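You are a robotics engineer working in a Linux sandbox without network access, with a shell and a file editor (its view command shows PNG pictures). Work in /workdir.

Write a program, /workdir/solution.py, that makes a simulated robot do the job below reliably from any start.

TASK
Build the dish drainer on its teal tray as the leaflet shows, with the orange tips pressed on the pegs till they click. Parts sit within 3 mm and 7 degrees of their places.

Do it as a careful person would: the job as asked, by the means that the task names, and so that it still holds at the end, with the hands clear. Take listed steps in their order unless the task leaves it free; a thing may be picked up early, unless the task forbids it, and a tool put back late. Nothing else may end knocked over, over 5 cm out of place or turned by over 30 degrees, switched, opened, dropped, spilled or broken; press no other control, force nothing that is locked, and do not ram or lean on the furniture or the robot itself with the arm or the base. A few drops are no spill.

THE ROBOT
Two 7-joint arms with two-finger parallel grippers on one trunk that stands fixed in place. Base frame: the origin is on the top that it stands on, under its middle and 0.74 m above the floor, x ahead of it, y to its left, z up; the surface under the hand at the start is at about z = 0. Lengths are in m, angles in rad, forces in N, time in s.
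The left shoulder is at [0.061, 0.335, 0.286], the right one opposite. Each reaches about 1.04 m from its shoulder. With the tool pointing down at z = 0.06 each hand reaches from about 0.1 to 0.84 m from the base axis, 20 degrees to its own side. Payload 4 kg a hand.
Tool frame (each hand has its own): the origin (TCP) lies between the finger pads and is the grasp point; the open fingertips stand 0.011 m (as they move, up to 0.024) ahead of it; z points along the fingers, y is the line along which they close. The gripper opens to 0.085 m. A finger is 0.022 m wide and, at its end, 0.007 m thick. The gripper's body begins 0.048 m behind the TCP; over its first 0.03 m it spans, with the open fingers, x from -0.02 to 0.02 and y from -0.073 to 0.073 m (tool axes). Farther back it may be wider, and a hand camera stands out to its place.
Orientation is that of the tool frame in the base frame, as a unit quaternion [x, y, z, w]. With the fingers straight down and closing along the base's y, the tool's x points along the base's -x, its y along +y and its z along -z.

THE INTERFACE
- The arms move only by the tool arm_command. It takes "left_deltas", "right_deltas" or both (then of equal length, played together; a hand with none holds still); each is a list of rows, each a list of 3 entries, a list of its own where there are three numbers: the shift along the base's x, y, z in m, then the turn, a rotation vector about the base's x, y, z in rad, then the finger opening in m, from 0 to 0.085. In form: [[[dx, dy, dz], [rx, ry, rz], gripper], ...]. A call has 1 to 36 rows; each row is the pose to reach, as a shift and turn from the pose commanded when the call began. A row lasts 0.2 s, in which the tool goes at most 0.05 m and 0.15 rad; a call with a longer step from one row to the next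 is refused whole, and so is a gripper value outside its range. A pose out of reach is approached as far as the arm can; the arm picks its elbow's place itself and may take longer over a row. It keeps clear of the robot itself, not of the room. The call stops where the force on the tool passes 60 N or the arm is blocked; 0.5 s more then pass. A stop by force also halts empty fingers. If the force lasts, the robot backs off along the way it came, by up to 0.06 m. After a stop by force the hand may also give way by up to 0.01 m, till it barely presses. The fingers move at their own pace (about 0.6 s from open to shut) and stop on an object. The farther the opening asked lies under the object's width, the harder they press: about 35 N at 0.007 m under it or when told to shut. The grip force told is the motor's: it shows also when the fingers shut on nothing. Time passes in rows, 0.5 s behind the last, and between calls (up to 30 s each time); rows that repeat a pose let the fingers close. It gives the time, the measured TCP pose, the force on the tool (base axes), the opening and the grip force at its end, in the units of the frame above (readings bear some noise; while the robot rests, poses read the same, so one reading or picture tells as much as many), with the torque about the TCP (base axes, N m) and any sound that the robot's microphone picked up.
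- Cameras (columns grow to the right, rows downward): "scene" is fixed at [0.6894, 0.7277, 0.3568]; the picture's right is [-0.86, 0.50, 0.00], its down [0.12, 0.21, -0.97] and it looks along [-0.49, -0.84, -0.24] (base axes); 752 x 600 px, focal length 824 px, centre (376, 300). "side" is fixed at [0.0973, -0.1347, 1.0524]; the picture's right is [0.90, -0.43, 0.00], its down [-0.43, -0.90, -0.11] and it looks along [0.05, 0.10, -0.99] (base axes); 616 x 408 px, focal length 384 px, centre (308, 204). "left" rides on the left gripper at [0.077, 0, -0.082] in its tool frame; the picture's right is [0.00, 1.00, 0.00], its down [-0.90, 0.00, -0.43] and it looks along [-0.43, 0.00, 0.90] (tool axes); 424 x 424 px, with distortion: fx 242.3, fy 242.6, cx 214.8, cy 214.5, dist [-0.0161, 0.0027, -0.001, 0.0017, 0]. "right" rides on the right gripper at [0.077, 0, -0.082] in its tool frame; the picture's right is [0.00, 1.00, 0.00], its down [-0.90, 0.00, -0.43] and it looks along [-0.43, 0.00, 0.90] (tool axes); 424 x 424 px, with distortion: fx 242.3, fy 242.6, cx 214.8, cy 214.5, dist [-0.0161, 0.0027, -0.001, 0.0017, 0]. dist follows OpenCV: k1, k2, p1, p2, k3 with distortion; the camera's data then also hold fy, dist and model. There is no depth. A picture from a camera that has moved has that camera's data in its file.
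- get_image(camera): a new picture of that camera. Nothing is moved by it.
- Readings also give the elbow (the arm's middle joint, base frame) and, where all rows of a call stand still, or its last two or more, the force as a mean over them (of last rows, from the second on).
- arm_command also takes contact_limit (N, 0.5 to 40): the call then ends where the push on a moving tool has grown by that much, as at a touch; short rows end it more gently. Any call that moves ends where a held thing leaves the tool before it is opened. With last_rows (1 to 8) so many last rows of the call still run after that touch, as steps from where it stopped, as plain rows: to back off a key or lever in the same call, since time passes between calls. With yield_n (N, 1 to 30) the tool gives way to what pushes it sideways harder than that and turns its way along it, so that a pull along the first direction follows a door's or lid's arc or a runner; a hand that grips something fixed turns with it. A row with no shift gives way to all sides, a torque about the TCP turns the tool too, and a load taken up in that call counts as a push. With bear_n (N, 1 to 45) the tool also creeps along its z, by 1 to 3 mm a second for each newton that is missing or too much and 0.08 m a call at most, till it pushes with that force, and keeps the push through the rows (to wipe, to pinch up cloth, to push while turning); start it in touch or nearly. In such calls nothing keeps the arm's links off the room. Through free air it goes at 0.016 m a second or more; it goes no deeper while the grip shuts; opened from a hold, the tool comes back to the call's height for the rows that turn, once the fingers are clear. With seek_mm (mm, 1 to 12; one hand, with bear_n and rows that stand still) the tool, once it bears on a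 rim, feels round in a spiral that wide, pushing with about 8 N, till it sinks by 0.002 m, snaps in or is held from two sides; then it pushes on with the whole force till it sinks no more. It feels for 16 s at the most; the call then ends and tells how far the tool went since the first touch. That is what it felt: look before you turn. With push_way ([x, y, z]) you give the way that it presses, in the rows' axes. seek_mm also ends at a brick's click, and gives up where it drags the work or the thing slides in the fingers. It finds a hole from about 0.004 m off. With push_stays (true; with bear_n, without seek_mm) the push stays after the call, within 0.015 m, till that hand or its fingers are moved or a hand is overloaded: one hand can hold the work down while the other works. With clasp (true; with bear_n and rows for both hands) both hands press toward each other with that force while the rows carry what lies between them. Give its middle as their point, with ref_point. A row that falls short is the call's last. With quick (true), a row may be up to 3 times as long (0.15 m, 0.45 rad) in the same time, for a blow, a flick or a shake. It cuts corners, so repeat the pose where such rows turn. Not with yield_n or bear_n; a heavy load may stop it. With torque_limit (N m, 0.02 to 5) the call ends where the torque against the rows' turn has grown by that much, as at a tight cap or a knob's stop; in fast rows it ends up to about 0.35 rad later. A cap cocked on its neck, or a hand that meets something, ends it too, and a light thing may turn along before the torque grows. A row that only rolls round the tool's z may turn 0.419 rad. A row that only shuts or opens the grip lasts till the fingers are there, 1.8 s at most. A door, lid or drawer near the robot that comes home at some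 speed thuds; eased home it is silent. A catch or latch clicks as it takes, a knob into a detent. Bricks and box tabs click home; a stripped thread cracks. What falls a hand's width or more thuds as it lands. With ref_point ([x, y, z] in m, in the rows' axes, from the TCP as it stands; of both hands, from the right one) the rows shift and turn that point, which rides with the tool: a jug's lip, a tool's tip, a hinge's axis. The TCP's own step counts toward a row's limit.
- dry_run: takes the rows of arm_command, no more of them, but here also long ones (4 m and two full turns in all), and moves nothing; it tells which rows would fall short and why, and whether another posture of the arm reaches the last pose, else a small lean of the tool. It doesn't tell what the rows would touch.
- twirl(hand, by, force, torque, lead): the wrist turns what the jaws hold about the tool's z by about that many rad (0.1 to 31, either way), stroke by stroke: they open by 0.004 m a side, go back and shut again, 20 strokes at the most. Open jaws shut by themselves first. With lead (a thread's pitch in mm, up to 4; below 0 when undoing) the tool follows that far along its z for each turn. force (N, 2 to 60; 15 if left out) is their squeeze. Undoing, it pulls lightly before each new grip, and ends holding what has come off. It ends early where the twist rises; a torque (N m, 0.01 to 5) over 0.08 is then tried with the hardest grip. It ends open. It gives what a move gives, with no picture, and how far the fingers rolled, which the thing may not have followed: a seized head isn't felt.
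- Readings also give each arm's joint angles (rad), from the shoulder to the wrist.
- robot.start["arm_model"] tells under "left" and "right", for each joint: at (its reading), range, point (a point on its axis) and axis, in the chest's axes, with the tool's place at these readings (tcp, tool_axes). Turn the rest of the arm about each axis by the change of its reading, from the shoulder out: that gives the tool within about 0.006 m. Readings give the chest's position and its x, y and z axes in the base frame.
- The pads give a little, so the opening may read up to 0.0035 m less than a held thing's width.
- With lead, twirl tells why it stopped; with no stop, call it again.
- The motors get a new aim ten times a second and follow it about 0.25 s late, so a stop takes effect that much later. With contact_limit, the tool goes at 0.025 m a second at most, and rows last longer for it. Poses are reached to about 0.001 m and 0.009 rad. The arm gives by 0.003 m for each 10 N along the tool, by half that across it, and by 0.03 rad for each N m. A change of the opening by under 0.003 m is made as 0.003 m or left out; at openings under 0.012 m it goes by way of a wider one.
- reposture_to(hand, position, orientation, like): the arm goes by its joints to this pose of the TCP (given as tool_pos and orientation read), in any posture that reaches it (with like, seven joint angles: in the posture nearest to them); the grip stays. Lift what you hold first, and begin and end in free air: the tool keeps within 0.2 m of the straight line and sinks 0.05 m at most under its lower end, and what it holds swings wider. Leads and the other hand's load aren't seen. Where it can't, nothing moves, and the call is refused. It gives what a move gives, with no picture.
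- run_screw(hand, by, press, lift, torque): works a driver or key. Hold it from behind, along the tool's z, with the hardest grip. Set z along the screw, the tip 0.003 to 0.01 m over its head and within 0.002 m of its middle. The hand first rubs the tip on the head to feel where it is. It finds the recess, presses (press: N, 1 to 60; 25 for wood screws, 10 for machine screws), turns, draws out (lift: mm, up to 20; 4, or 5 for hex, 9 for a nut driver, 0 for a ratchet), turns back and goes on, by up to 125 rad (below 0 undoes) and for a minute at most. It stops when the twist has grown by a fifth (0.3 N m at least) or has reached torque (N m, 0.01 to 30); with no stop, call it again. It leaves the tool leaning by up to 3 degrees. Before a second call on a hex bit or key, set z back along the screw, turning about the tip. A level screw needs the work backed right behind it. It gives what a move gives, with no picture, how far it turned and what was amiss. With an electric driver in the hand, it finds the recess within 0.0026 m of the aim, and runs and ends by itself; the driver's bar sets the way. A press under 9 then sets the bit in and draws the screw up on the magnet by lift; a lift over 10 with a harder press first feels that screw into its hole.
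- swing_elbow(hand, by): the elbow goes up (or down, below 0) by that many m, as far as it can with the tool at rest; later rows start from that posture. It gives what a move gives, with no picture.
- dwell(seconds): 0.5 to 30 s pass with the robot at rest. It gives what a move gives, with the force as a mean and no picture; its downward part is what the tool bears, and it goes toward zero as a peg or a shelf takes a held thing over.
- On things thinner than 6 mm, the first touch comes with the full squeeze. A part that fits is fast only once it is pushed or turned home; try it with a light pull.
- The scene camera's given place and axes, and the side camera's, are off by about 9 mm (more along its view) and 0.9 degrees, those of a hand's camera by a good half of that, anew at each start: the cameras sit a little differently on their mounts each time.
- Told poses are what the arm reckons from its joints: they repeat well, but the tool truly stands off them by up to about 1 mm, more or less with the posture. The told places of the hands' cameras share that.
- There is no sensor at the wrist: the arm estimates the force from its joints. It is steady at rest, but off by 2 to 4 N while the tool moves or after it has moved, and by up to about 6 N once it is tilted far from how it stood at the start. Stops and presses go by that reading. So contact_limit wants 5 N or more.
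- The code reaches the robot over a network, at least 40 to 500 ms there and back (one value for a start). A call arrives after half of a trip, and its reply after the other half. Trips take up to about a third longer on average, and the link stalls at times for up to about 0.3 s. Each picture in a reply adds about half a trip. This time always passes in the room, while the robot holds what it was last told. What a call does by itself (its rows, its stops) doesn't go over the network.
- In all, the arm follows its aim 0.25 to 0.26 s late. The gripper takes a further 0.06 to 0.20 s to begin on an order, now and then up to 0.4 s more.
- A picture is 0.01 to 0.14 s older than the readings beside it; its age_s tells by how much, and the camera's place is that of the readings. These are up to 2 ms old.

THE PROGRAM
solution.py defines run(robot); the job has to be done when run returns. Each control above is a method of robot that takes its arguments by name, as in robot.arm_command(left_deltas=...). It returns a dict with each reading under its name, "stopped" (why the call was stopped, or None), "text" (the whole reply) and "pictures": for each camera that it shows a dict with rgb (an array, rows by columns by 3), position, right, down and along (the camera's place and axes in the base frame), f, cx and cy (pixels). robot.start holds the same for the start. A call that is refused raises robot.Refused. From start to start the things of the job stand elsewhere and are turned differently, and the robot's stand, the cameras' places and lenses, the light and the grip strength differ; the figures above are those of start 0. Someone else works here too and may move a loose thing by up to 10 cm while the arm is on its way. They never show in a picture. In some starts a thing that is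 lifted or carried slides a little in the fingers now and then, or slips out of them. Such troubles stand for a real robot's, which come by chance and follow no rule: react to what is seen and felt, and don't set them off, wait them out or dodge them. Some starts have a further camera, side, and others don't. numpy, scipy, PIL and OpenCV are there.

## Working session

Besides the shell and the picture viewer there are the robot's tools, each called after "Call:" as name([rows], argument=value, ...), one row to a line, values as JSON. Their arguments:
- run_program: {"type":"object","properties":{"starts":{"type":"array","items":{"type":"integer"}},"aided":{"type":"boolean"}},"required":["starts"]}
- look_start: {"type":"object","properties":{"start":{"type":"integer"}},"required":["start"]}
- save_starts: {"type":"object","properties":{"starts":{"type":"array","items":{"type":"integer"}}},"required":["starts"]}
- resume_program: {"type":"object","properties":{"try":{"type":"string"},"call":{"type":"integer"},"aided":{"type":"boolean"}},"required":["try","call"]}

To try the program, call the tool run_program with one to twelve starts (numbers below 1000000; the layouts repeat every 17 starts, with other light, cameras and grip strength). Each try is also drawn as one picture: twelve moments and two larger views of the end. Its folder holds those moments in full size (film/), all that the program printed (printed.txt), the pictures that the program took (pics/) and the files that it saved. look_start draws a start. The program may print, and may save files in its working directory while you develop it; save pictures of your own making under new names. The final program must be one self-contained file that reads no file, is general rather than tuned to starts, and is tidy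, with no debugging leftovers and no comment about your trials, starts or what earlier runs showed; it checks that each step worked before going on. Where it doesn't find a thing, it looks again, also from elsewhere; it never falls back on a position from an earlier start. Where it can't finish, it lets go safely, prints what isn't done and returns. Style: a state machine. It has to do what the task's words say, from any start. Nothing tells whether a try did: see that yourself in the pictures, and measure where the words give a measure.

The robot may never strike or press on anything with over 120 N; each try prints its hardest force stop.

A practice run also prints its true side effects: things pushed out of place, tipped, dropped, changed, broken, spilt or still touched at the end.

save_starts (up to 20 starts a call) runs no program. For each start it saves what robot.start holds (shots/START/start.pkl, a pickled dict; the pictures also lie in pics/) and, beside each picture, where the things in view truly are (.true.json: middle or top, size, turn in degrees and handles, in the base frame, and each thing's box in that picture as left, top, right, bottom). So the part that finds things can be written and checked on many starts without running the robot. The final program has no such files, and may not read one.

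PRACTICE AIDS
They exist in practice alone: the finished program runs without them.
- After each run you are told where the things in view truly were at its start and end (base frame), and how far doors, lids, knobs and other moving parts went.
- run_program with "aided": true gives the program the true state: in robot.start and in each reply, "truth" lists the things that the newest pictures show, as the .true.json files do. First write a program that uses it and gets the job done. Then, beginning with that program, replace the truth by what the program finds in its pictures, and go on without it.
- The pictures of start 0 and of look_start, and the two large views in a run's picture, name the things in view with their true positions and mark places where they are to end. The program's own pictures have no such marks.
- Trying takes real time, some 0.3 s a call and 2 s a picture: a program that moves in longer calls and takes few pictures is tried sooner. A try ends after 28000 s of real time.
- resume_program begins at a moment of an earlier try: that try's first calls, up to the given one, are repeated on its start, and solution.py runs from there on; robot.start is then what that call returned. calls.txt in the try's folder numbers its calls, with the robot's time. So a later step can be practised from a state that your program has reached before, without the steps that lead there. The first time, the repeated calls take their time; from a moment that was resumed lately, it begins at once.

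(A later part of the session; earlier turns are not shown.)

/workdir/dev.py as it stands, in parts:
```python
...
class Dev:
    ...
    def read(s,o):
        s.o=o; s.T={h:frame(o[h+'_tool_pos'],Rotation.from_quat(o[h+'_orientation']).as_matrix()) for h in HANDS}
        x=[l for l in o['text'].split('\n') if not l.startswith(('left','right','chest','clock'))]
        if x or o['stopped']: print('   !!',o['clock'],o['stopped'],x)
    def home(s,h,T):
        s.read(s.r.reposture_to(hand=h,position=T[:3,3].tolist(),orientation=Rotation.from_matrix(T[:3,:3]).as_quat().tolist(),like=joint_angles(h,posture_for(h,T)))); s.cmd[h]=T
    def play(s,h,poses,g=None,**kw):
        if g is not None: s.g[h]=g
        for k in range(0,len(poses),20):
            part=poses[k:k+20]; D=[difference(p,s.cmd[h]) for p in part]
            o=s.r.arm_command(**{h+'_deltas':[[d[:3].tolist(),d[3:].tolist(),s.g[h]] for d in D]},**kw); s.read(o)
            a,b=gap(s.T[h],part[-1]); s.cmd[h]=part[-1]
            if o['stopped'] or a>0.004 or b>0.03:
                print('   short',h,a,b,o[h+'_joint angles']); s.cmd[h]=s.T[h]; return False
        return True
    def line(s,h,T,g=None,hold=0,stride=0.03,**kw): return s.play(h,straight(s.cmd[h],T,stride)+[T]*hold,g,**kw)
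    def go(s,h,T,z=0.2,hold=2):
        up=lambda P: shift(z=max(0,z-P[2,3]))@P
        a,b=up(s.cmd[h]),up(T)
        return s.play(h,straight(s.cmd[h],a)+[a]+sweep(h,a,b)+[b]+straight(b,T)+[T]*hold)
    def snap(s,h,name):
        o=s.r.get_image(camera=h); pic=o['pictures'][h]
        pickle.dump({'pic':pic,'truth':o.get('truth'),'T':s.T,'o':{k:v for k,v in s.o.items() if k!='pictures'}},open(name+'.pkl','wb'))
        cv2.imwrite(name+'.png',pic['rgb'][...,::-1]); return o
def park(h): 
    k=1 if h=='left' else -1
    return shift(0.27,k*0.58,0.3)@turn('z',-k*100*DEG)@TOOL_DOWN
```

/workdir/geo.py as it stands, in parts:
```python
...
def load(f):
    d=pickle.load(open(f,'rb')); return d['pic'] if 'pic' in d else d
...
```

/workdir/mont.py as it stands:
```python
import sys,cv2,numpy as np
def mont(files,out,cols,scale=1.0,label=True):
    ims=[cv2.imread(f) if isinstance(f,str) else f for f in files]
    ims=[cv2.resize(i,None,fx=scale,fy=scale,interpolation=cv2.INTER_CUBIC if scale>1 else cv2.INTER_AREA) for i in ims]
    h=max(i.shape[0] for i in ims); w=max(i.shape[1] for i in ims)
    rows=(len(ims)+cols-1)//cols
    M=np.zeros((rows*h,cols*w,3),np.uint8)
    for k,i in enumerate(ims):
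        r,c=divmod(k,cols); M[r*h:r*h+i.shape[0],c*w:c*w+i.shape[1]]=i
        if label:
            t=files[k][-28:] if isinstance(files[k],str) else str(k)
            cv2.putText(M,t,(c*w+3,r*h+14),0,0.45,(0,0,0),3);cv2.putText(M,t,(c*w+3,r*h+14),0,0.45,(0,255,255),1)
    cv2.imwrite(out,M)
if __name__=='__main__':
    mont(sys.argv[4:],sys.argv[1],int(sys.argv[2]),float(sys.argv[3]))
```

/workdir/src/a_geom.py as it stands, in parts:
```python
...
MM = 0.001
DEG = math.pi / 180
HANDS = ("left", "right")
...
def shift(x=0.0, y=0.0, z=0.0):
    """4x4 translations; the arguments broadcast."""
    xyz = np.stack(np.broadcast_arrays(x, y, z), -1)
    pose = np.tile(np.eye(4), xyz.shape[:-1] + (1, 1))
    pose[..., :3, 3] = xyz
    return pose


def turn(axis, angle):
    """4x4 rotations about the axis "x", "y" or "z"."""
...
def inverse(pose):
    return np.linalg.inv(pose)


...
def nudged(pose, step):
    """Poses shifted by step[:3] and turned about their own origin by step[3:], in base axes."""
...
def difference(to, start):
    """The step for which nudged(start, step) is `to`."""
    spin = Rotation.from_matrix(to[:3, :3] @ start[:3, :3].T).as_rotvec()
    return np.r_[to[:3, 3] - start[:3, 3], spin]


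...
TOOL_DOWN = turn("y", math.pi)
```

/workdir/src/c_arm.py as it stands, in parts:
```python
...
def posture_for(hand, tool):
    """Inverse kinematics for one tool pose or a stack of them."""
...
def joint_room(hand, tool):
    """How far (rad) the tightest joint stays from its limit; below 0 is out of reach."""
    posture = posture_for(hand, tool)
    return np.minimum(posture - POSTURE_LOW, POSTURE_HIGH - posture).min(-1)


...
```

View /workdir/v/m1.png

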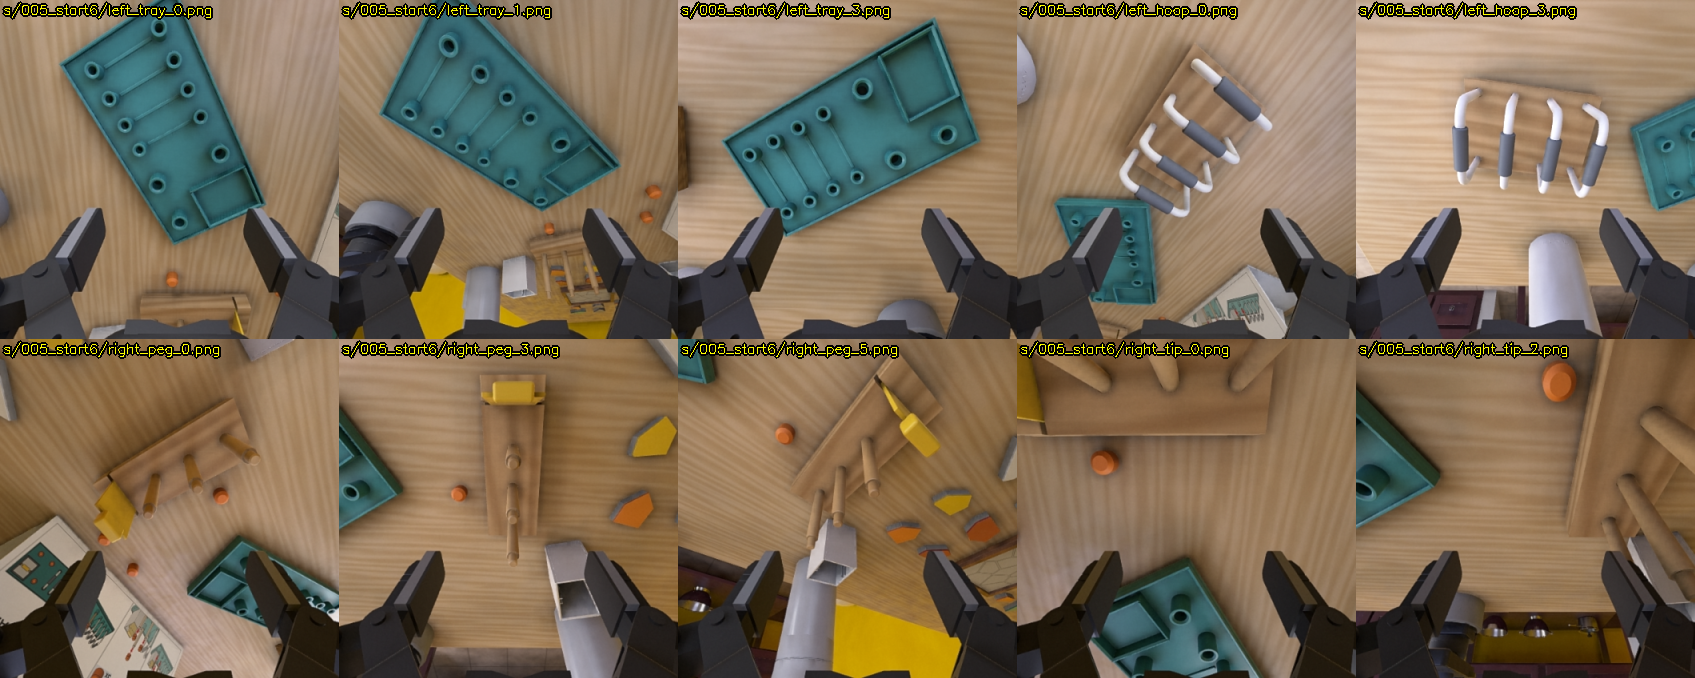

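```bash
cd /workdir; head -30 runs/005_start6/printed.txt; python3 -c "
import pickle
d=pickle.load(open('runs/005_start6/left_tray_0.pkl','rb'))
for t in d['truth']: print(t)
print(d['o']['text'])
print({k:(v if k!='rgb' else 0) for k,v in d['pic'].items()})
"; cat shots/0/pics/*scene*.true.json | head -60
```

```text
{'name': 'drainer tray', 'centre': [0.294, 0.093, 0.017], 'size': [0.27, 0.144, 0.034], 'yaw': -62.0, 'tilt': 0, 'foot_top_z': [0.0, 0.034]}
[283.7 655.4 380.4] [ -74.4 -425.8 -901.7] 0.046
[283.7 655.4 380.3] [ -74.3 -426.  -901.6] 0.044
[283.7 655.4 380.4] [ -74.4 -425.9 -901.6] 0.036
[283.7 655.4 380.3] [ -74.3 -426.  -901.6] 0.027
[[ 283.37  655.83  382.  ]
 [ -74.48 -422.42 -903.34]]
skip tray 0 [ 1.12  0.67  1.39 -0.06  1.19  2.72]
skip cup 0 [-0.29  0.02  2.55  0.21  0.74 -2.56]
skip cup 1 [ 0.29 -0.16  2.66 -0.08  0.67 -1.04]
skip cup 2 [ 0.4   0.03  2.53 -0.04  0.82 -0.09]
skip cup 3 [ 2.07 -0.38  2.82 -0.34  0.87  2.31]
skip cup 4 [ 0.01 -0.02  2.58  0.21  0.78  0.54]
skip cup 5 [ 0.38 -0.15  2.65  0.09  0.63  1.71]
[ 283.5 -656.1  381.3] [ -73.4  427.  -901.2] 0.034
[ 283.5 -656.1  381.3] [ -73.3  427.1 -901.2] 0.032
[ 283.5 -656.1  381.3] [ -73.3  427.1 -901.2] 0.037
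[ 283.5 -656.1  381.3] [ -73.3  427.1 -901.2] 0.015
[[ 283.37 -655.83  382.  ]
 [ -74.48  422.42 -903.34]]
{'name': 'drainer tray', 'centre': [0.294, 0.093, 0.017], 'size': [0.27, 0.144, 0.034], 'yaw': -62.0, 'tilt': 0, 'foot_top_z': [0.0, 0.034]}
{'name': 'plate hoop', 'centre': [0.3, 0.436, 0.053], 'size': [0.013, 0.09, 0.091], 'yaw': -97.0, 'tilt': 0, 'foot_top_z': [0.008, 0.099]}
{'name': 'plate hoop', 'centre': [0.294, 0.396, 0.053], 'size': [0.013, 0.09, 0.091], 'yaw': -97.0, 'tilt': 0, 'foot_top_z': [0.008, 0.099]}
{'name': 'plate hoop', 'centre': [0.289, 0.357, 0.053], 'size': [0.013, 0.09, 0.091], 'yaw': -97.0, 'tilt': 0, 'foot_top_z': [0.008, 0.099]}
{'name': 'plate hoop', 'centre': [0.284, 0.317, 0.053], 'size': [0.013, 0.09, 0.091], 'yaw': -97.0, 'tilt': 0, 'foot_top_z': [0.008, 0.099]}
{'name': 'cup peg', 'centre': [0.262, -0.206, 0.061], 'size': [0.012, 0.012, 0.105], 'yaw': -90.0, 'tilt': 0, 'foot_top_z': [0.008, 0.113]}
{'name': 'cup peg', 'centre': [0.306, -0.206, 0.061], 'size': [0.012, 0.012, 0.105], 'yaw': -90.0, 'tilt': 0, 'foot_top_z': [0.008, 0.113]}
{'name': 'cup peg', 'centre': [0.35, -0.206, 0.061], 'size': [0.012, 0.012, 0.105], 'yaw': -90.0, 'tilt': 0, 'foot_top_z': [0.008, 0.113]}
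{'name': 'cutlery cup', 'centre': [0.177, -0.289, 0.039], 'size': [0.054, 0.068, 0.078], 'yaw': -79.0, 'tilt': 0, 'foot_top_z': [0.0, 0.078]}
{'name': 'cup divider', 'centre': [0.396, -0.206, 0.055], 'size': [0.047, 0.012, 0.094], 'yaw': -90.0, 'tilt': 0, 'foot_top_z': [0.008, 0.102]}
{'name': 'peg tip', 'centre': [0.473, -0.159, 0.009], 'size': [0.019, 0.019, 0.017], 'yaw': 74.0, 'tilt': 0, 'foot_top_z': [0.0, 0.017]}
{'name': 'peg tip', 'centre': [0.292, -0.136, 0.009], 'size': [0.019, 0.019, 0.017], 'yaw': -21.0, 'tilt': 0, 'foot_top_z': [0.0, 0.017]}
{'name': 'peg tip', 'centre': [0.476, -0.083, 0.009], 'size': [0.019, 0.019, 0.017], 'yaw': 117.0, 'tilt': 0, 'foot_top_z': [0.0, 0.017]}
{'name': 'trivet frame', 'centre': [0.33, -0.64, 0.01], 'size': [0.196, 0.172, 0.02], 'yaw': -90.0, 'tilt': 0, 'foot_top_z': [0.0, 0.02]}
{'name': 'peg block', 'centre': [0.33, -0.206, 0.014], 'size': [0.064, 0.18, 0.028], 'yaw': -90.0, 'tilt': 0, 'foot_top_z': [0.0, 0.028]}
{'name': 'tile shard', 'centre': [0.265, -0.469, 0.007], 'size': [0.061, 0.042, 0.014], 'yaw': -37.0, 'tilt': 0, 'foot_top_z': [0.0, 0.014]}
clock: 25.6
left_tool_pos: [0.2939, 0.0676, 0.1625]
left_orientation: [0.706, 0.705, 0.041, -0.043]
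left_force: [-0.8, 0.5, -1.1]
left_mean force: [-0.78, 0.52, -1.05]
left_wrist_torque: [-0.15, -0.12, 0.06]
left_width: 0.0851
left_finger_force: 0.2
left_joint angles: [0.646, 0.38, -0.335, 1.939, 0.23, 0.955, -2.679]
left_elbow: [0.1869, 0.242, 0.6771]
right_tool_pos: [0.2701, -0.5798, 0.3003]
right_orientation: [0.766, -0.643, 0.001, -0.001]
right_force: [-0.4, 0.1, -2.5]
right_mean force: [-0.49, 0.12, -2.7]
right_wrist_torque: [0.06, 0.01, -0.05]
right_width: 0.0851
right_finger_force: 0.1
right_joint angles: [-0.794, 0.061, 0.089, 1.82, -0.007, 1.258, -0.511]
right_elbow: [0.0749, -0.3531, 0.706]
left joints allow a turn about the tool's z of: [6.283, -1.92]
chest position: [-0.0002, 0.0001, 0.2859]
chest axes: [[1.0, 0.0, 0.0], [0.0, 1.0, 0.0], [0.0, 0.0, 1.0]]
{'position': array([0.2949, 0.1344, 0.2521]), 'right': array([ 1.0e+00, -3.0e-04, -2.1e-03]), 'down': array([ 4.000e-04, -9.472e-01,  3.206e-01]), 'along': array([-0.0021, -0.3206, -0.9472]), 'f': 242.3, 'cx': 214.8, 'cy': 214.5, 'fy': 242.6, 'dist': array([-0.0161,  0.0027, -0.001 ,  0.0017,  0.    ]), 'model': 'radial', 'age_s': 0.043, 'rgb': 0}
{"time_s": 0.0, "things": [{"name": "drainer tray", "centre": [0.325, 0.011, 0.017], "size": [0.27, 0.144, 0.034], "yaw": -82.0, "tilt": 0, "foot_top_z": [0.0, 0.034], "box": [214, 372, 464, 505]}, {"name": "plate hoop", "centre": [0.233, 0.318, 0.053], "size": [0.013, 0.09, 0.091], "yaw": -78.0, "tilt": 0, "foot_top_z": [0.008, 0.099], "box": [580, 432, 652, 545]}, {"name": "plate hoop", "centre": [0.241, 0.279, 0.053], "size": [0.013, 0.09, 0.091], "yaw": -78.0, "tilt": 0, "foot_top_z": [0.008, 0.099], "box": [537, 417, 609, 525]}, {"name": "plate hoop", "centre": [0.249, 0.24, 0.053], "size": [0.013, 0.09, 0.091], "yaw": -78.0, "tilt": 0, "foot_top_z": [0.008,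 0.099], "box": [498, 403, 569, 506]}, {"name": "plate hoop", "centre": [0.258, 0.201, 0.053], "size": [0.013, 0.09, 0.091], "yaw": -78.0, "tilt": 0, "foot_top_z": [0.008, 0.099], "box": [462, 391, 532, 489]}, {"name": "cup peg", "centre": [0.205, -0.311, 0.061], "size": [0.012, 0.012, 0.105], "yaw": -100.0, "tilt": 0, "foot_top_z": [0.008, 0.113], "box": [300, 266, 310, 325]}, {"name": "cup peg", "centre": [0.248, -0.319, 0.061], "size": [0.012, 0.012, 0.105], "yaw": -100.0, "tilt": 0, "foot_top_z": [0.008, 0.113], "box": [270, 268, 280, 328]}, {"name": "cup peg", "centre": [0.291, -0.327, 0.061], "size": [0.012, 0.012, 0.105], "yaw": -100.0, "tilt": 0, "foot_top_z": [0.008, 0.113], "box": [238, 270, 249, 331]}, {"name": "cutlery cup", "centre": [0.463, -0.346, 0.039], "size": [0.054, 0.068, 0.078], "yaw": -152.0, "tilt": 0, "foot_top_z": [0.0, 0.078], "box": [81, 300, 152, 374]}, {"name": "cup divider", "centre": [0.337, -0.335, 0.055], "size": [0.047, 0.012, 0.094], "yaw": -100.0, "tilt": 0, "foot_top_z": [0.008, 0.102], "box": [204, 279, 217, 351]}, {"name": "peg tip", "centre": [0.417, -0.22, 0.009], "size": [0.019, 0.019, 0.017], "yaw": -153.0, "tilt": 0, "foot_top_z": [0.0, 0.017], "box": [173, 372, 190, 390]}, {"name": "peg tip", "centre": [0.264, -0.17, 0.009], "size": [0.019, 0.019, 0.017], "yaw": 68.0, "tilt": 0, "foot_top_z": [0.0, 0.017], "box": [304, 364, 319, 377]}, {"name": "peg tip", "centre": [0.132, -0.019, 0.009], "size": [0.019, 0.019, 0.017], "yaw": -49.0, "tilt": 0, "foot_top_z": [0.0, 0.017], "box": [457, 381, 473, 399]}, {"name": "dish drainer leaflet", "centre": [0.606, 0.016, 0.133], "size": [0.42, 0.193, 0.265], "yaw": -89.0, "tilt": 0, "foot_top_z": [0.0, 0.265], "box": [0, 277, 248, 600]}, {"name": "peg block", "centre": [0.272, -0.323, 0.014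], "size": [0.064, 0.18, 0.028], "yaw": -100.0, "tilt": 0, "foot_top_z": [0.0, 0.028], "box": [192, 317, 326, 359]}, {"name": "hoop block", "centre": [0.245, 0.26, 0.013], "size": [0.15, 0.104, 0.026], "yaw": -78.0, "tilt": 0, "foot_top_z": [0.0, 0.026], "box": [445, 450, 666, 584]}]}
```

```bash
cd /workdir; cat > exp1.py <<'EOF'
def tipoff(w): return 0.011+math.sqrt(0.057**2-(0.0371-(0.085-w)/2)**2)-0.0433
def run(robot):
    np.set_printoptions(suppress=True,precision=1,linewidth=200)
    D=Dev(robot); K={}
    def note(truth):
        new={}
        for t in truth: new.setdefault(t['name'],[]).append(t)
        for n,l in new.items():
            old=K.get(n,[])
            for t in l:
                if len(old)<{'plate hoop':4,'cup peg':3,'peg tip':3}.get(n,1) and all(np.linalg.norm(np.subtract(o['centre'],t['centre']))>0.005 for o in old): old.append(t)
            K[n]=old
    note(robot.start['truth'])
    def foot(t): return shift(t['centre'][0],t['centre'][1],t['foot_top_z'][0])@turn('z',t['yaw']*DEG)
    def see(h,name,tag):
        o=D.snap(h,tag); return [t for t in o['truth'] if t['name']==name],o['truth']
    for h in HANDS: D.home(h,park(h))
    tray=foot(K['drainer tray'][0])
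    def st(h,tag): print('   ',tag,'t',D.o['clock'],'pos',D.T[h][:3,3]*1000,'F',D.o[h+'_force'],'w',round(D.o[h+'_width']*1000,1),'gf',D.o[h+'_finger_force'],D.o['stopped'])
    jobs=[]
    for i,x in enumerate([-108.5,-76.5,-44.5,-12.5]): jobs.append(('plate hoop',i,(x,0),[90,270],84.5+10,0.030,0.013,30))
    jobs.append(('cutlery cup',0,(97,25.5),[90,270],68,0.08,0.054,26))
    jobs.append(('cup divider',0,(97,25.5),[0,180],86+14,0.035,0.012,92))
    for i,p in enumerate([(36,42),(96,-42),(36,-42)]): jobs.append(('cup peg',i,p,range(0,360,30),88,0.035,0.012,34))
    for i,p in enumerate([(36,42),(96,-42),(36,-42)]): jobs.append(('peg tip',i,p,range(0,360,30),26,0.04,0.019,122))
    last=None
    for n,(name,i,xy,yaws,gz,wo,wc,ztop) in enumerate(jobs):
        t=K[name][i]; P=foot(t); tag=f'{n:02d}'
        best=None
        for h in HANDS:
            for y in yaws:
                G=shift(z=gz*MM)@turn('z',y*DEG)@TOOL_DOWN
                for s in ([0,180] if len(yaws)==2 else range(0,360,90)):
                    Q=tray@shift(xy[0]*MM,xy[1]*MM,ztop*MM)@turn('z',s*DEG)
                    r=min(joint_room(h,P@G),joint_room(h,Q@G),joint_room(h,shift(z=0.13)@P@G),0.3)-0.02*np.abs(posture_for(h,P@G)-posture_for(h,Q@G)).sum()
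                    if name=='cup peg': r-=abs(math.sin(y*DEG))*0.0+ (0.5 if y not in (90,270) else 0)
                    if best is None or r>best[0]: best=(r,h,G,s)
        r,h,G,s=best
        print('==',name,i,h,round(r,2),t)
        if last and last!=h: D.go(last,park(last),z=0.25,hold=0)
        last=h
        D.g[h]=wo
        D.go(h,shift(z=0.06)@P@G,z=0.24)
        l,_=see(h,name,tag+'a')
        if l:
            t2=min(l,key=lambda u:np.linalg.norm(np.subtract(u['centre'],t['centre'])))
            if np.linalg.norm(np.subtract(t2['centre'],t['centre']))>0.002: print('  MOVED',t2); P=foot(t2); D.go(h,shift(z=0.06)@P@G,z=0.15)
        D.line(h,P@G,hold=1); st(h,'down')
        D.play(h,[P@G]*2,g=max(0,wc-0.01)); st(h,'shut'); see(h,name,tag+'b')
        D.line(h,shift(z=0.03)@P@G,stride=0.01); st(h,'up')
        zc=0.135+gz*MM
        Q=tray@shift(xy[0]*MM,xy[1]*MM,ztop*MM)@turn('z',s*DEG)
        D.go(h,shift(z=0.01)@Q@G,z=max(zc,0.2)); st(h,'over')
        l,all_=see(h,name,tag+'c')
        for u in all_:
            if u['name']=='drainer tray': tray=foot(u)
        Q=tray@shift(xy[0]*MM,xy[1]*MM,ztop*MM)@turn('z',s*DEG)
        if l:
            u=min(l,key=lambda u:np.linalg.norm(np.subtract(u['centre'],Q[:3,3]+[0,0,0.04]))); print('    held',u,'want',Q[:3,3]*1000,'tray',tray[:3,3]*1000)
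        for k in range(2):
            e=difference(shift(z=0.003)@Q@G,D.T[h]) if k else difference(shift(z=0.003)@Q@G,D.cmd[h])
            D.line(h,nudged(D.cmd[h],e),hold=1)
        st(h,'aligned')
        depth={'cup divider':0.09}.get(name,0.035)
        a=D.cmd[h]
        D.line(h,shift(z=-depth)@a,stride=0.005,contact_limit=10); st(h,'insert'); print('    foot z',(D.T[h][2,3]*1000-gz).round(1))
        if name=='peg tip':
            D.play(h,[D.cmd[h]]*5,bear_n=25); st(h,'bear'); print('    foot z',(D.T[h][2,3]*1000-gz).round(1)); D.cmd[h]=D.T[h]
        see(h,name,tag+'d')
        D.play(h,[D.cmd[h]]*2,g=wo); D.line(h,shift(z=0.06)@D.cmd[h],hold=1); 
        l,all_=see(h,name,tag+'e')
        for u in all_:
            if u['name']=='drainer tray': tray=foot(u)
        if l:
            u=min(l,key=lambda u:np.linalg.norm(np.subtract(u['centre'],Q[:3,3]+[0,0,0.03]))); print('    END',u,'rel',(inverse(tray)@foot(u))[:3,3]*1000,'tray',tray[:3,3]*1000)
    D.go(last,park(last),z=0.25,hold=0)
EOF
cat src/a_geom.py src/c_arm.py dev.py exp1.py > solution.py
```

```text
(no output)
```

Call:
run_program(starts=[0], aided=true)

```text
start 0: the program crashed; ended at 161 s after 104 calls; force stops 0; side effects: none; picture: runs/006_start0/film.png
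truly, at the start (base frame, m): drainer tray middle [0.325, 0.011, 0.017], turned -82.0 degrees; plate hoop middle [0.233, 0.318, 0.053], turned -78.0 degrees; plate hoop middle [0.241, 0.279, 0.053], turned -78.0 degrees; plate hoop middle [0.249, 0.24, 0.053], turned -78.0 degrees; plate hoop middle [0.258, 0.201, 0.053], turned -78.0 degrees; cup peg middle [0.205, -0.311, 0.061], turned -100.0 degrees; cup peg middle [0.248, -0.319, 0.061], turned -100.0 degrees; cup peg middle [0.291, -0.327, 0.061], turned -100.0 degrees; cutlery cup middle [0.463, -0.346, 0.039], turned -152.0 degrees; cup divider middle [0.337, -0.335, 0.055], turned -100.0 degrees; peg tip middle [0.417, -0.22, 0.009], turned -153.0 degrees; peg tip middle [0.264, -0.17, 0.009], turned 68.0 degrees; peg tip middle [0.132, -0.019, 0.009], turned -49.0 degrees; dish drainer leaflet middle [0.606, 0.016, 0.133], turned -89.0 degrees; peg block middle [0.272, -0.323, 0.014], turned -100.0 degrees; hoop block middle [0.245, 0.26, 0.013], turned -78.0 degrees
truly, at the end (base frame, m): drainer tray middle [0.325, 0.011, 0.017], turned -82.0 degrees; plate hoop middle [0.31, 0.118, 0.059], turned -82.0 degrees; plate hoop middle [0.314, 0.086, 0.059], turned -82.0 degrees; plate hoop middle [0.318, 0.057, 0.059], turned -82.0 degrees; plate hoop middle [0.323, 0.023, 0.059], turned -82.0 degrees; cup peg middle [0.205, -0.313, 0.061], turned -99.0 degrees; cup peg middle [0.248, -0.32, 0.061], turned -99.0 degrees; cup peg middle [0.292, -0.327, 0.061], turned -99.0 degrees; cutlery cup middle [0.364, -0.081, 0.053], turned -82.0 degrees; cup divider middle [0.364, -0.081, 0.065], turned -82.0 degrees; peg tip middle [0.417, -0.22, 0.009], turned -153.0 degrees; peg tip middle [0.264, -0.17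, 0.009], turned 68.0 degrees; peg tip middle [0.132, -0.019, 0.009], turned -49.0 degrees; peg block middle [0.272, -0.324, 0.014], turned -99.0 degrees; tile shard middle [0.27, -0.471, 0.007], turned -94.0 degrees; tile shard middle [0.265, -0.569, 0.007], turned -37.0 degrees
0.]
    aligned t 133.6 pos [364.1 -81.9 194.2] F [0.4, 0.9, 0.6] w 12.0 gf 30.8 None
   !! 137.7 stopped in row 18 (right hand): the force on the tool changed by as much as was asked; the commanded pose now lies on the row's line, as far along as the tool got ["stopped in row 18 (right hand): the force on the tool changed by as much as was asked; the commanded pose now lies on the row's line, as far along as the tool got"]
   short right 0.013605984493923782 0.009785972009280636 [0.318, 0.515, -0.508, 1.955, 0.36, 0.759, 0.675]
    insert t 137.7 pos [363.9 -81.7 118.3] F [0.6, -0.1, 1.4] w 12.0 gf 30.8 stopped in row 18 (right hand): the force on the tool changed by as much as was asked; the commanded pose now lies on the row's line, as far along as the tool got
    foot z 18.3
    END {'name': 'cup divider', 'centre': [0.364, -0.081, 0.065], 'size': [0.047, 0.012, 0.094], 'yaw': -82.0, 'tilt': 0, 'foot_top_z': [0.018, 0.112]} rel [96.5 25.8 18. ] tray [325.  11.   0.]
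== cup peg 0 left 0.1 {'name': 'cup peg', 'centre': [0.205, -0.311, 0.061], 'size': [0.012, 0.012, 0.105], 'yaw': -100.0, 'tilt': 0, 'foot_top_z': [0.008, 0.113]}
   short left 0.017807301873108132 0.008514134975665485 [1.162, 1.033, -0.794, 0.585, 0.663, 1.662, 1.752]
  MOVED {'name': 'cup peg', 'centre': [0.205, -0.313, 0.061], 'size': [0.012, 0.012, 0.105], 'yaw': -99.0, 'tilt': 0, 'foot_top_z': [0.008, 0.113]}
   short left 0.07423078876045976 0.024001888204866526 [1.162, 1.031, -0.794, 0.585, 0.663, 1.66, 1.751]
   short left 0.13411864150818112 0.024001888204866526 [1.162, 1.031, -0.794, 0.585, 0.663, 1.66, 1.751]
    down t 161.2 pos [ 204.6 -310.8  230.1] F [-0.2, 1.0, -1.4] w 34.8 gf 0.1 None
Traceback (most recent call last):
  File "solution.py", line 226, in run
    D.play(h,[P@G]*2,g=max(0,wc-0.01)); st(h,'shut'); see(h,name,tag+'b')
    ~~~~~~^^^^^^^^^^^^^^^^^^^^^^^^^^^^
  File "solution.py", line 161, in play
    o=s.r.arm_command(**{h+'_deltas':[[d[:3].tolist(),d[3:].tolist(),s.g[h]] for d in D]},**kw); s.read(o)
Refused: row 1 steps farther than a row can; nothing moved
```

```bash
cd /workdir; sed -e 's/: the force on the tool changed.*//' runs/006_start0/printed.txt | cut -c1-260; cd runs/006_start0; python3 ../../mont.py ../../v/m1.png 5 0.8 00?.png 03?.png 04?.png 05?.png
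```

```text
== plate hoop 0 right -0.05 {'name': 'plate hoop', 'centre': [0.233, 0.318, 0.053], 'size': [0.013, 0.09, 0.091], 'yaw': -78.0, 'tilt': 0, 'foot_top_z': [0.008, 0.099]}
    down t 30.6 pos [233.2 317.8 102.3] F [0.5, -0.5, -0.5] w 30.0 gf 0.0 None
    shut t 31.9 pos [233.2 317.8 102.2] F [0.5, -0.4, -0.5] w 12.9 gf 31.5 None
    up t 33.2 pos [232.4 317.8 132.8] F [-0.1, 0.8, -1.6] w 12.9 gf 31.3 None
    over t 37.0 pos [309.7 118.2 134.7] F [-0.3, 0.1, -1.3] w 12.9 gf 31.8 None
    held {'name': 'plate hoop', 'centre': [0.31, 0.119, 0.086], 'size': [0.013, 0.09, 0.091], 'yaw': -82.0, 'tilt': 0, 'foot_top_z': [0.04, 0.131]} want [309.9 118.4  30. ] tray [325.  11.   0.]
    aligned t 39.0 pos [309.9 118.2 127.7] F [0.3, 0.0, 0.3] w 12.9 gf 31.5 None
   !! 41.0 stopped in row 7 (right hand)
   short right 0.015521564167162155 0.00832210422664789 [0.572, 0.878, -0.89, 1.532, 0.737, 1.086, 1.644]
    insert t 41.0 pos [309.9 119.5 108. ] F [0.3, 1.6, 0.9] w 12.9 gf 31.7 stopped in row 7 (right hand)
    foot z 13.5
    END {'name': 'plate hoop', 'centre': [0.31, 0.118, 0.059], 'size': [0.013, 0.09, 0.091], 'yaw': -82.0, 'tilt': 0, 'foot_top_z': [0.014, 0.105]} rel [-108.    0.   14.] tray [325.  11.   0.]
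== plate hoop 1 right 0.27 {'name': 'plate hoop', 'centre': [0.241, 0.279, 0.053], 'size': [0.013, 0.09, 0.091], 'yaw': -78.0, 'tilt': 0, 'foot_top_z': [0.008, 0.099]}
    down t 48.3 pos [241.  278.7 102.7] F [-0.9, 0.1, -1.7] w 30.0 gf 0.1 None
    shut t 49.6 pos [241.  278.7 102.7] F [-0.9, -0.1, -1.3] w 12.9 gf 30.7 None
    up t 50.9 pos [240.6 278.5 132.3] F [0.7, -0.4, -2.8] w 12.9 gf 30.6 None
    over t 54.7 pos [314.5  85.7 134.5] F [0.8, 1.0, -0.3] w 12.9 gf 30.5 None
    held {'name': 'plate hoop', 'centre': [0.315, 0.088, 0.085], 'size': [0.013, 0.09, 0.091], 'yaw': -82.0, 'tilt': 2, 'foot_top_z': [0.04, 0.131]} want [314.4  86.8  30. ] tray [325.  11.   0.]
    aligned t 56.7 pos [314.6  86.1 127.5] F [1.1, 0.9, -0.2] w 12.9 gf 30.7 None
   !! 58.0 stopped in row 4 (right hand)
   short right 0.03200820906899757 0.008309236773320797 [0.497, 0.82, -0.916, 1.602, 0.712, 1.087, 1.669]
    insert t 58.0 pos [314.9  87.3 124.1] F [1.5, 0.4, 0.4] w 12.9 gf 30.2 stopped in row 4 (right hand)
    foot z 29.6
    END {'name': 'plate hoop', 'centre': [0.314, 0.086, 0.059], 'size': [0.013, 0.09, 0.091], 'yaw': -82.0, 'tilt': 0, 'foot_top_z': [0.014, 0.105]} rel [-75.8  -0.5  14. ] tray [325.  11.   0.]
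== plate hoop 2 right 0.27 {'name': 'plate hoop', 'centre': [0.249, 0.24, 0.053], 'size': [0.013, 0.09, 0.091], 'yaw': -78.0, 'tilt': 0, 'foot_top_z': [0.008, 0.099]}
    down t 65.2 pos [248.2 239.1 102.6] F [-0.2, 0.2, -0.9] w 30.3 gf 0.2 None
    shut t 66.6 pos [248.1 239.3 102.7] F [-0.3, 0.3, -0.7] w 12.9 gf 30.4 None
    up t 67.8 pos [247.9 239.6 133.1] F [-0.4, 0.1, -1.0] w 12.9 gf 30.1 None
    over t 71.6 pos [318.3  54.1 134.2] F [0.2, 0.5, 0.5] w 12.9 gf 30.0 None
    held {'name': 'plate hoop', 'centre': [0.32, 0.053, 0.085], 'size': [0.013, 0.09, 0.091], 'yaw': -82.0, 'tilt': 3, 'foot_top_z': [0.039, 0.131]} want [318.8  55.1  30. ] tray [325.  11.   0.]
    aligned t 73.7 pos [318.7  55.  127.6] F [0.4, -0.5, -0.6] w 12.9 gf 29.7 None
   !! 75.0 stopped in row 4 (right hand)
   short right 0.031002777397856316 0.004550139227791412 [0.419, 0.778, -0.93, 1.698, 0.714, 1.033, 1.688]
    insert t 75.0 pos [318.8  55.7 123.3] F [0.8, -0.2, -1.6] w 12.9 gf 30.2 stopped in row 4 (right hand)
    foot z 28.8
    END {'name': 'plate hoop', 'centre': [0.318, 0.056, 0.059], 'size': [0.013, 0.09, 0.091], 'yaw': -82.0, 'tilt': 3, 'foot_top_z': [0.014, 0.105]} rel [-45.5  -0.7  14. ] tray [325.  11.   0.]
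== plate hoop 3 right 0.27 {'name': 'plate hoop', 'centre': [0.258, 0.201, 0.053], 'size': [0.013, 0.09, 0.091], 'yaw': -78.0, 'tilt': 0, 'foot_top_z': [0.008, 0.099]}
    down t 82.1 pos [257.7 200.9 102.7] F [1.6, -1.0, -0.5] w 30.0 gf 0.0 None
    shut t 83.4 pos [257.8 200.9 103. ] F [1.7, -0.8, -0.2] w 12.9 gf 30.3 None
    up t 84.7 pos [258.  200.3 132.9] F [0.0, -0.1, -2.7] w 12.9 gf 31.0 None
    over t 88.3 pos [323.4  22.8 135.2] F [1.0, -0.2, -1.2] w 12.9 gf 30.5 None
    held {'name': 'plate hoop', 'centre': [0.323, 0.023, 0.085], 'size': [0.013, 0.09, 0.091], 'yaw': -81.0, 'tilt': 0, 'foot_top_z': [0.04, 0.131]} want [323.3  23.4  30. ] tray [325.  11.   0.]
    aligned t 90.3 pos [323.6  23.  128.5] F [1.1, 0.6, -0.5] w 12.9 gf 30.6 None
   !! 92.3 stopped in row 7 (right hand)
   short right 0.01650209776783344 0.004991815905329393 [0.358, 0.757, -0.911, 1.796, 0.721, 0.958, 1.702]
    insert t 92.3 pos [322.8  23.8 109.1] F [0.3, 1.3, 0.0] w 12.9 gf 30.6 stopped in row 7 (right hand)
    foot z 14.6
    END {'name': 'plate hoop', 'centre': [0.323, 0.023, 0.059], 'size': [0.013, 0.09, 0.091], 'yaw': -82.0, 'tilt': 0, 'foot_top_z': [0.014, 0.105]} rel [-12.2  -0.3  14. ] tray [325.  11.   0.]
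== cutlery cup 0 right 0.21 {'name': 'cutlery cup', 'centre': [0.463, -0.346, 0.039], 'size': [0.054, 0.068, 0.078], 'yaw': -152.0, 'tilt': 0, 'foot_top_z': [0.0, 0.078]}
    down t 106.2 pos [ 462.7 -346.5   67.9] F [1.4, 0.0, 0.1] w 80.1 gf 0.1 None
    shut t 107.6 pos [ 462.7 -346.6   68.1] F [1.5, -0.3, 0.7] w 54.0 gf 31.1 None
    up t 108.9 pos [ 462.5 -346.7   98.5] F [0.9, -0.1, -1.8] w 54.0 gf 31.2 None
    over t 113.5 pos [363.6 -82.  103.9] F [0.8, 0.1, -0.9] w 54.0 gf 30.9 None
    held {'name': 'cutlery cup', 'centre': [0.364, -0.081, 0.075], 'size': [0.054, 0.068, 0.078], 'yaw': -82.0, 'tilt': 0, 'foot_top_z': [0.036, 0.114]} want [363.8 -81.5  26. ] tray [325.  11.   0.]
    aligned t 115.5 pos [364.1 -81.8  96.7] F [1.4, 0.0, -0.5] w 54.0 gf 30.9 None
   !! 116.8 stopped in row 3 (right hand)
   short right 0.031306319118248986 0.012072499789783319 [0.478, 0.527, -0.288, 1.988, 0.25, 0.654, -0.791]
    insert t 116.8 pos [363.9 -81.5  93.4] F [1.1, -0.4, -1.2] w 54.0 gf 31.6 stopped in row 3 (right hand)
    foot z 25.4
    END {'name': 'cutlery cup', 'centre': [0.363, -0.081, 0.053], 'size': [0.054, 0.068, 0.078], 'yaw': -82.0, 'tilt': 0, 'foot_top_z': [0.014, 0.092]} rel [96.4 24.8 14. ] tray [325.  11.   0.]
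== cup divider 0 right 0.1 {'name': 'cup divider', 'centre': [0.337, -0.335, 0.055], 'size': [0.047, 0.012, 0.094], 'yaw': -100.0, 'tilt': 0, 'foot_top_z': [0.008, 0.102]}
    down t 125.3 pos [ 336.7 -335.3  108.2] F [1.1, 0.6, -0.3] w 34.8 gf 0.1 None
    shut t 126.7 pos [ 336.7 -335.3  108.1] F [0.6, 0.6, -0.3] w 12.0 gf 30.8 None
    up t 127.9 pos [ 336.7 -335.   138.5] F [0.1, 0.4, -1.7] w 12.0 gf 30.6 None
    over t 131.5 pos [363.1 -81.7 201.7] F [0.7, 0.3, 0.3] w 12.0 gf 30.3 None
    held {'name': 'cup divider', 'centre': [0.363, -0.081, 0.149], 'size': [0.047, 0.012, 0.094], 'yaw': -82.0, 'tilt': 0, 'foot_top_z': [0.102, 0.196]} want [363.8 -81.5  92. ] tray [325.  11.   0.]
    aligned t 133.6 pos [364.1 -81.9 194.2] F [0.4, 0.9, 0.6] w 12.0 gf 30.8 None
   !! 137.7 stopped in row 18 (right hand)
   short right 0.013605984493923782 0.009785972009280636 [0.318, 0.515, -0.508, 1.955, 0.36, 0.759, 0.675]
    insert t 137.7 pos [363.9 -81.7 118.3] F [0.6, -0.1, 1.4] w 12.0 gf 30.8 stopped in row 18 (right hand)
    foot z 18.3
    END {'name': 'cup divider', 'centre': [0.364, -0.081, 0.065], 'size': [0.047, 0.012, 0.094], 'yaw': -82.0, 'tilt': 0, 'foot_top_z': [0.018, 0.112]} rel [96.5 25.8 18. ] tray [325.  11.   0.]
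== cup peg 0 left 0.1 {'name': 'cup peg', 'centre': [0.205, -0.311, 0.061], 'size': [0.012, 0.012, 0.105], 'yaw': -100.0, 'tilt': 0, 'foot_top_z': [0.008, 0.113]}
   short left 0.017807301873108132 0.008514134975665485 [1.162, 1.033, -0.794, 0.585, 0.663, 1.662, 1.752]
  MOVED {'name': 'cup peg', 'centre': [0.205, -0.313, 0.061], 'size': [0.012, 0.012, 0.105], 'yaw': -99.0, 'tilt': 0, 'foot_top_z': [0.008, 0.113]}
   short left 0.07423078876045976 0.024001888204866526 [1.162, 1.031, -0.794, 0.585, 0.663, 1.66, 1.751]
   short left 0.13411864150818112 0.024001888204866526 [1.162, 1.031, -0.794, 0.585, 0.663, 1.66, 1.751]
    down t 161.2 pos [ 204.6 -310.8  230.1] F [-0.2, 1.0, -1.4] w 34.8 gf 0.1 None
Traceback (most recent call last):
  File "solution.py", line 226, in run
    D.play(h,[P@G]*2,g=max(0,wc-0.01)); st(h,'shut'); see(h,name,tag+'b')
    ~~~~~~^^^^^^^^^^^^^^^^^^^^^^^^^^^^
  File "solution.py", line 161, in play
    o=s.r.arm_command(**{h+'_deltas':[[d[:3].tolist(),d[3:].tolist(),s.g[h]] for d in D]},**kw); s.read(o)
Refused: row 1 steps farther than a row can; nothing moved
```

View /workdir/v/m1.png

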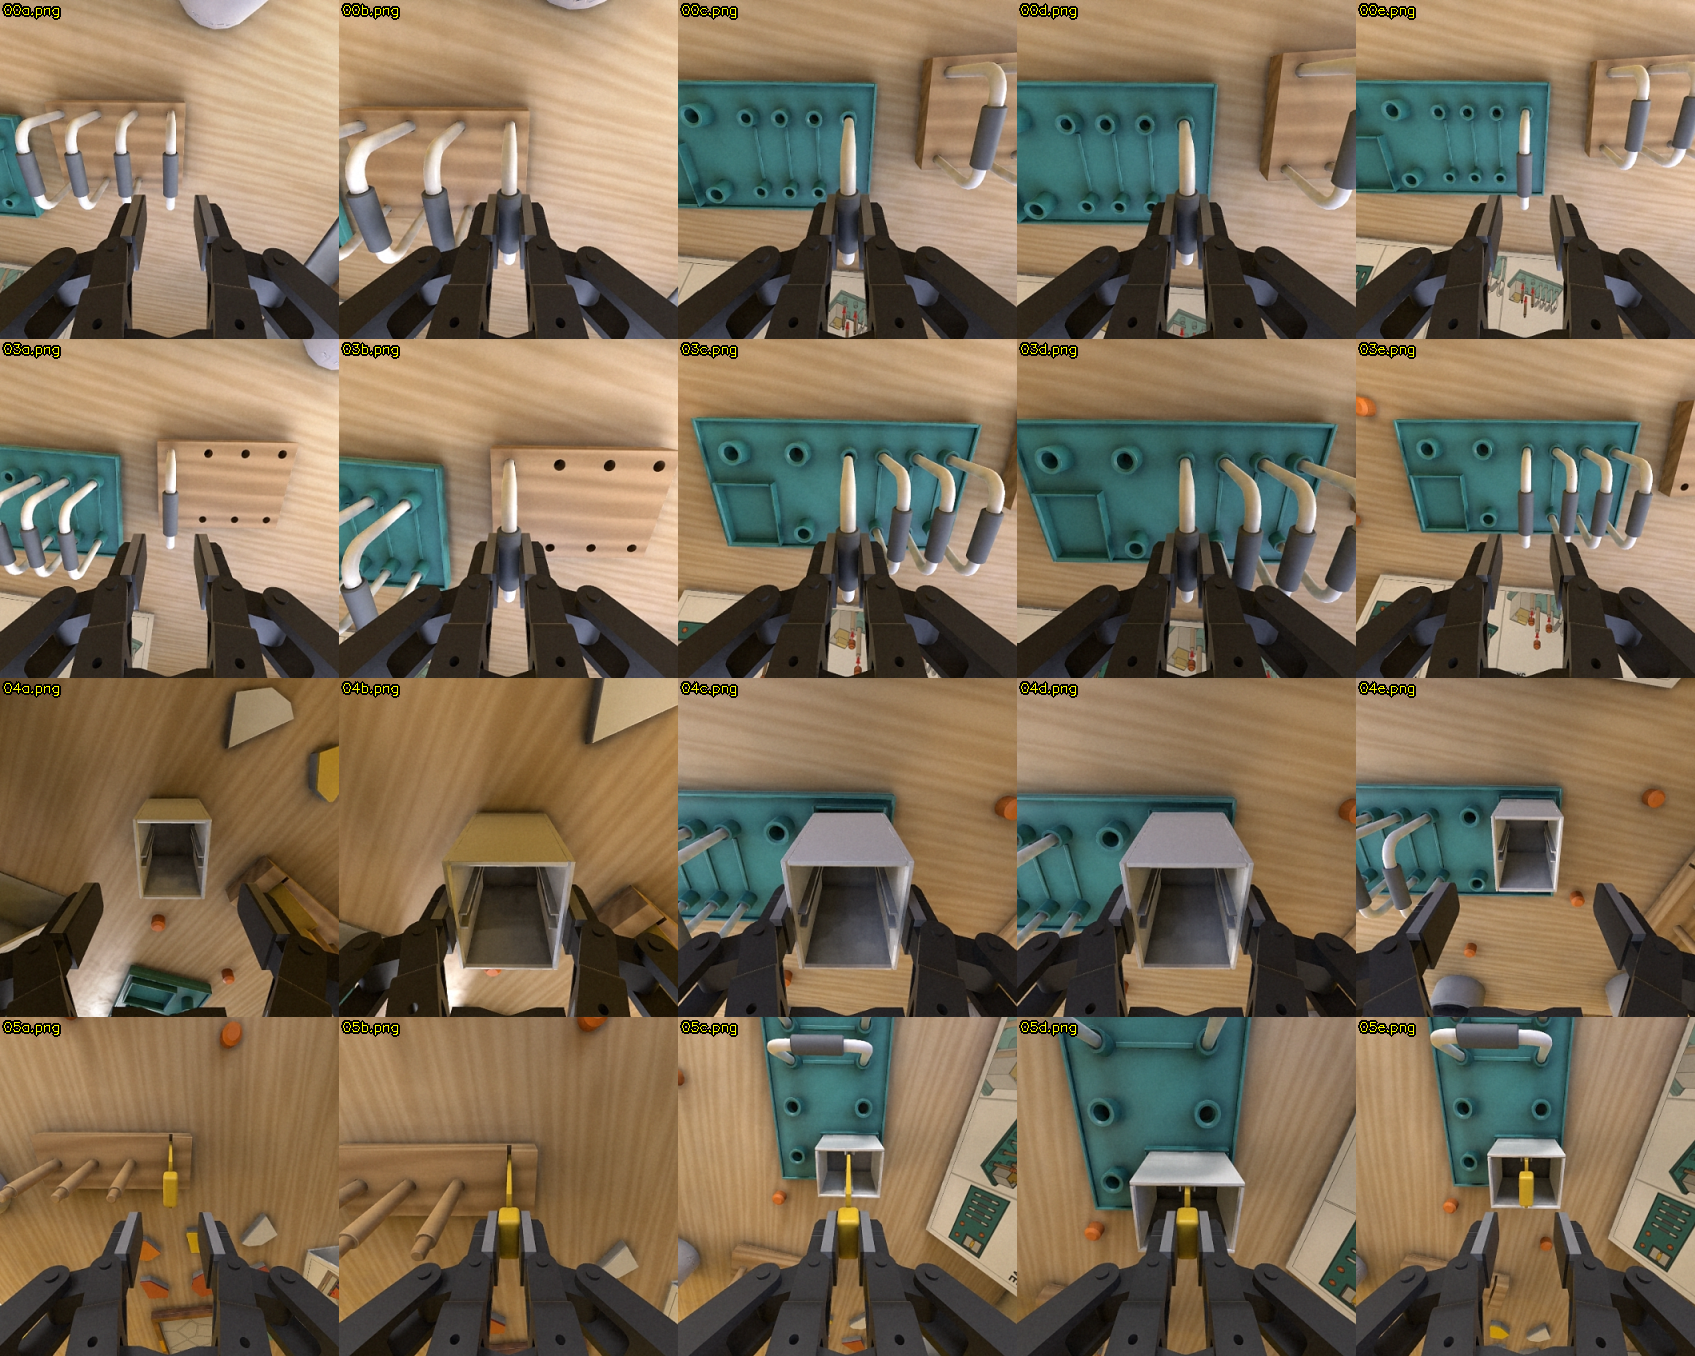

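```bash
cd /workdir; python3 - <<'EOF'
s=open('exp1.py').read()
s=s.replace("""                    if name=='cup peg':""","""                    r-=0.4*(P[1,3]*(1 if h=='right' else -1)>0)
                    if name=='cup peg':""")
s=s.replace("gz,wo,wc,ztop) in","gz,wo,wc,ztop) in").replace("[(36,42),(96,-42),(36,-42)]): jobs.append(('peg tip',i,p,range(0,360,30),26,0.04,0.019,122))","[(36,42),(96,-42),(36,-42)]): jobs.append(('peg tip',i,p,range(0,360,30),26,0.04,0.019,119))")
s=s.replace("""        if name=='peg tip':
            D.play""","""        seat={'cup divider':18,'peg tip':108.5}.get(name,14)
        if D.T[h][2,3]*1000-gz>seat+5 and name!='peg tip':
            D.play(h,[D.cmd[h]]*2,bear_n=10,seek_mm=4); st(h,'seek'); print('    foot z',(D.T[h][2,3]*1000-gz).round(1)); D.cmd[h]=D.T[h]
            D.line(h,shift(z=-depth)@D.cmd[h],stride=0.005,contact_limit=10); st(h,'insert2'); print('    foot z',(D.T[h][2,3]*1000-gz).round(1))
        if name=='peg tip':
            see(h,name,tag+'cc')
            D.play""")
s=s.replace("""        l,all_=see(h,name,tag+'c')
""","""        l,all_=see(h,name,tag+'c')
        if name=='peg tip':
            u=min([u for u in all_ if u['name']=='cup peg'],key=lambda u:np.linalg.norm(np.subtract(u['centre'],Q[:3,3]))); print('    peg',u)
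            c=np.array(u['centre']); f=(tray@shift(xy[0]*MM,xy[1]*MM,0))[:3,3]; top=c+(c-f)*1.2*(u['tilt']>0); xy=(inverse(tray)@shift(*top))[:2,3]*1000; print(xy)
""")
s=s.replace("""    for n,(name,i,xy,yaws,gz,wo,wc,ztop) in enumerate(jobs):
        t=K[name][i]""","""    for n,(name,i,xy,yaws,gz,wo,wc,ztop) in enumerate(jobs):
      try:
       for _ in [0]:
        t=K[name][i]""")
s=s.replace("""    D.go(last,park(last),z=0.25,hold=0)
""","""    D.go(last,park(last),z=0.25,hold=0)
""")
i=s.rindex("    D.go(last,park(last)")
s=s[:i]+"""      except Exception as e:
        print('FAIL',repr(e)); D.cmd=dict(D.T)
        if last: D.line(last,shift(z=0.1)@D.cmd[last],g=0.04); D.home(last,park(last))
"""+s[i:]
s=s.replace("        if l:\n            t2=","        for u in _:\n            if u['name']=='drainer tray': tray=foot(u)\n        if l:\n            t2=")
open('exp1.py','w').write(s)
d=open('dev.py').read()
d=d.replace("if x or o['stopped']: print('   !!',o['clock'],o['stopped'],x)","x=[l for l in x if 'changed by as much' not in l]\n        if x: print('   !!',o['clock'],x)\n        ex={k:v for k,v in o.items() if not k.startswith(('left','right','chest','clock','text','pictures','stopped','truth','arm_model'))}\n        if ex: print('   ex',ex)")
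d=d.replace("print('   short',h,a,b,o[h+'_joint angles']); s.cmd[h]=s.T[h]; return False","\n                if not kw: print('   short',h,a,b,o[h+'_joint angles'])\n                s.cmd[h]=s.T[h]; return False".lstrip())
open('dev.py','w').write(d)
EOF
cat src/a_geom.py src/c_arm.py dev.py exp1.py > solution.py; python3 -c "import solution"
```

```text
(no output)
```

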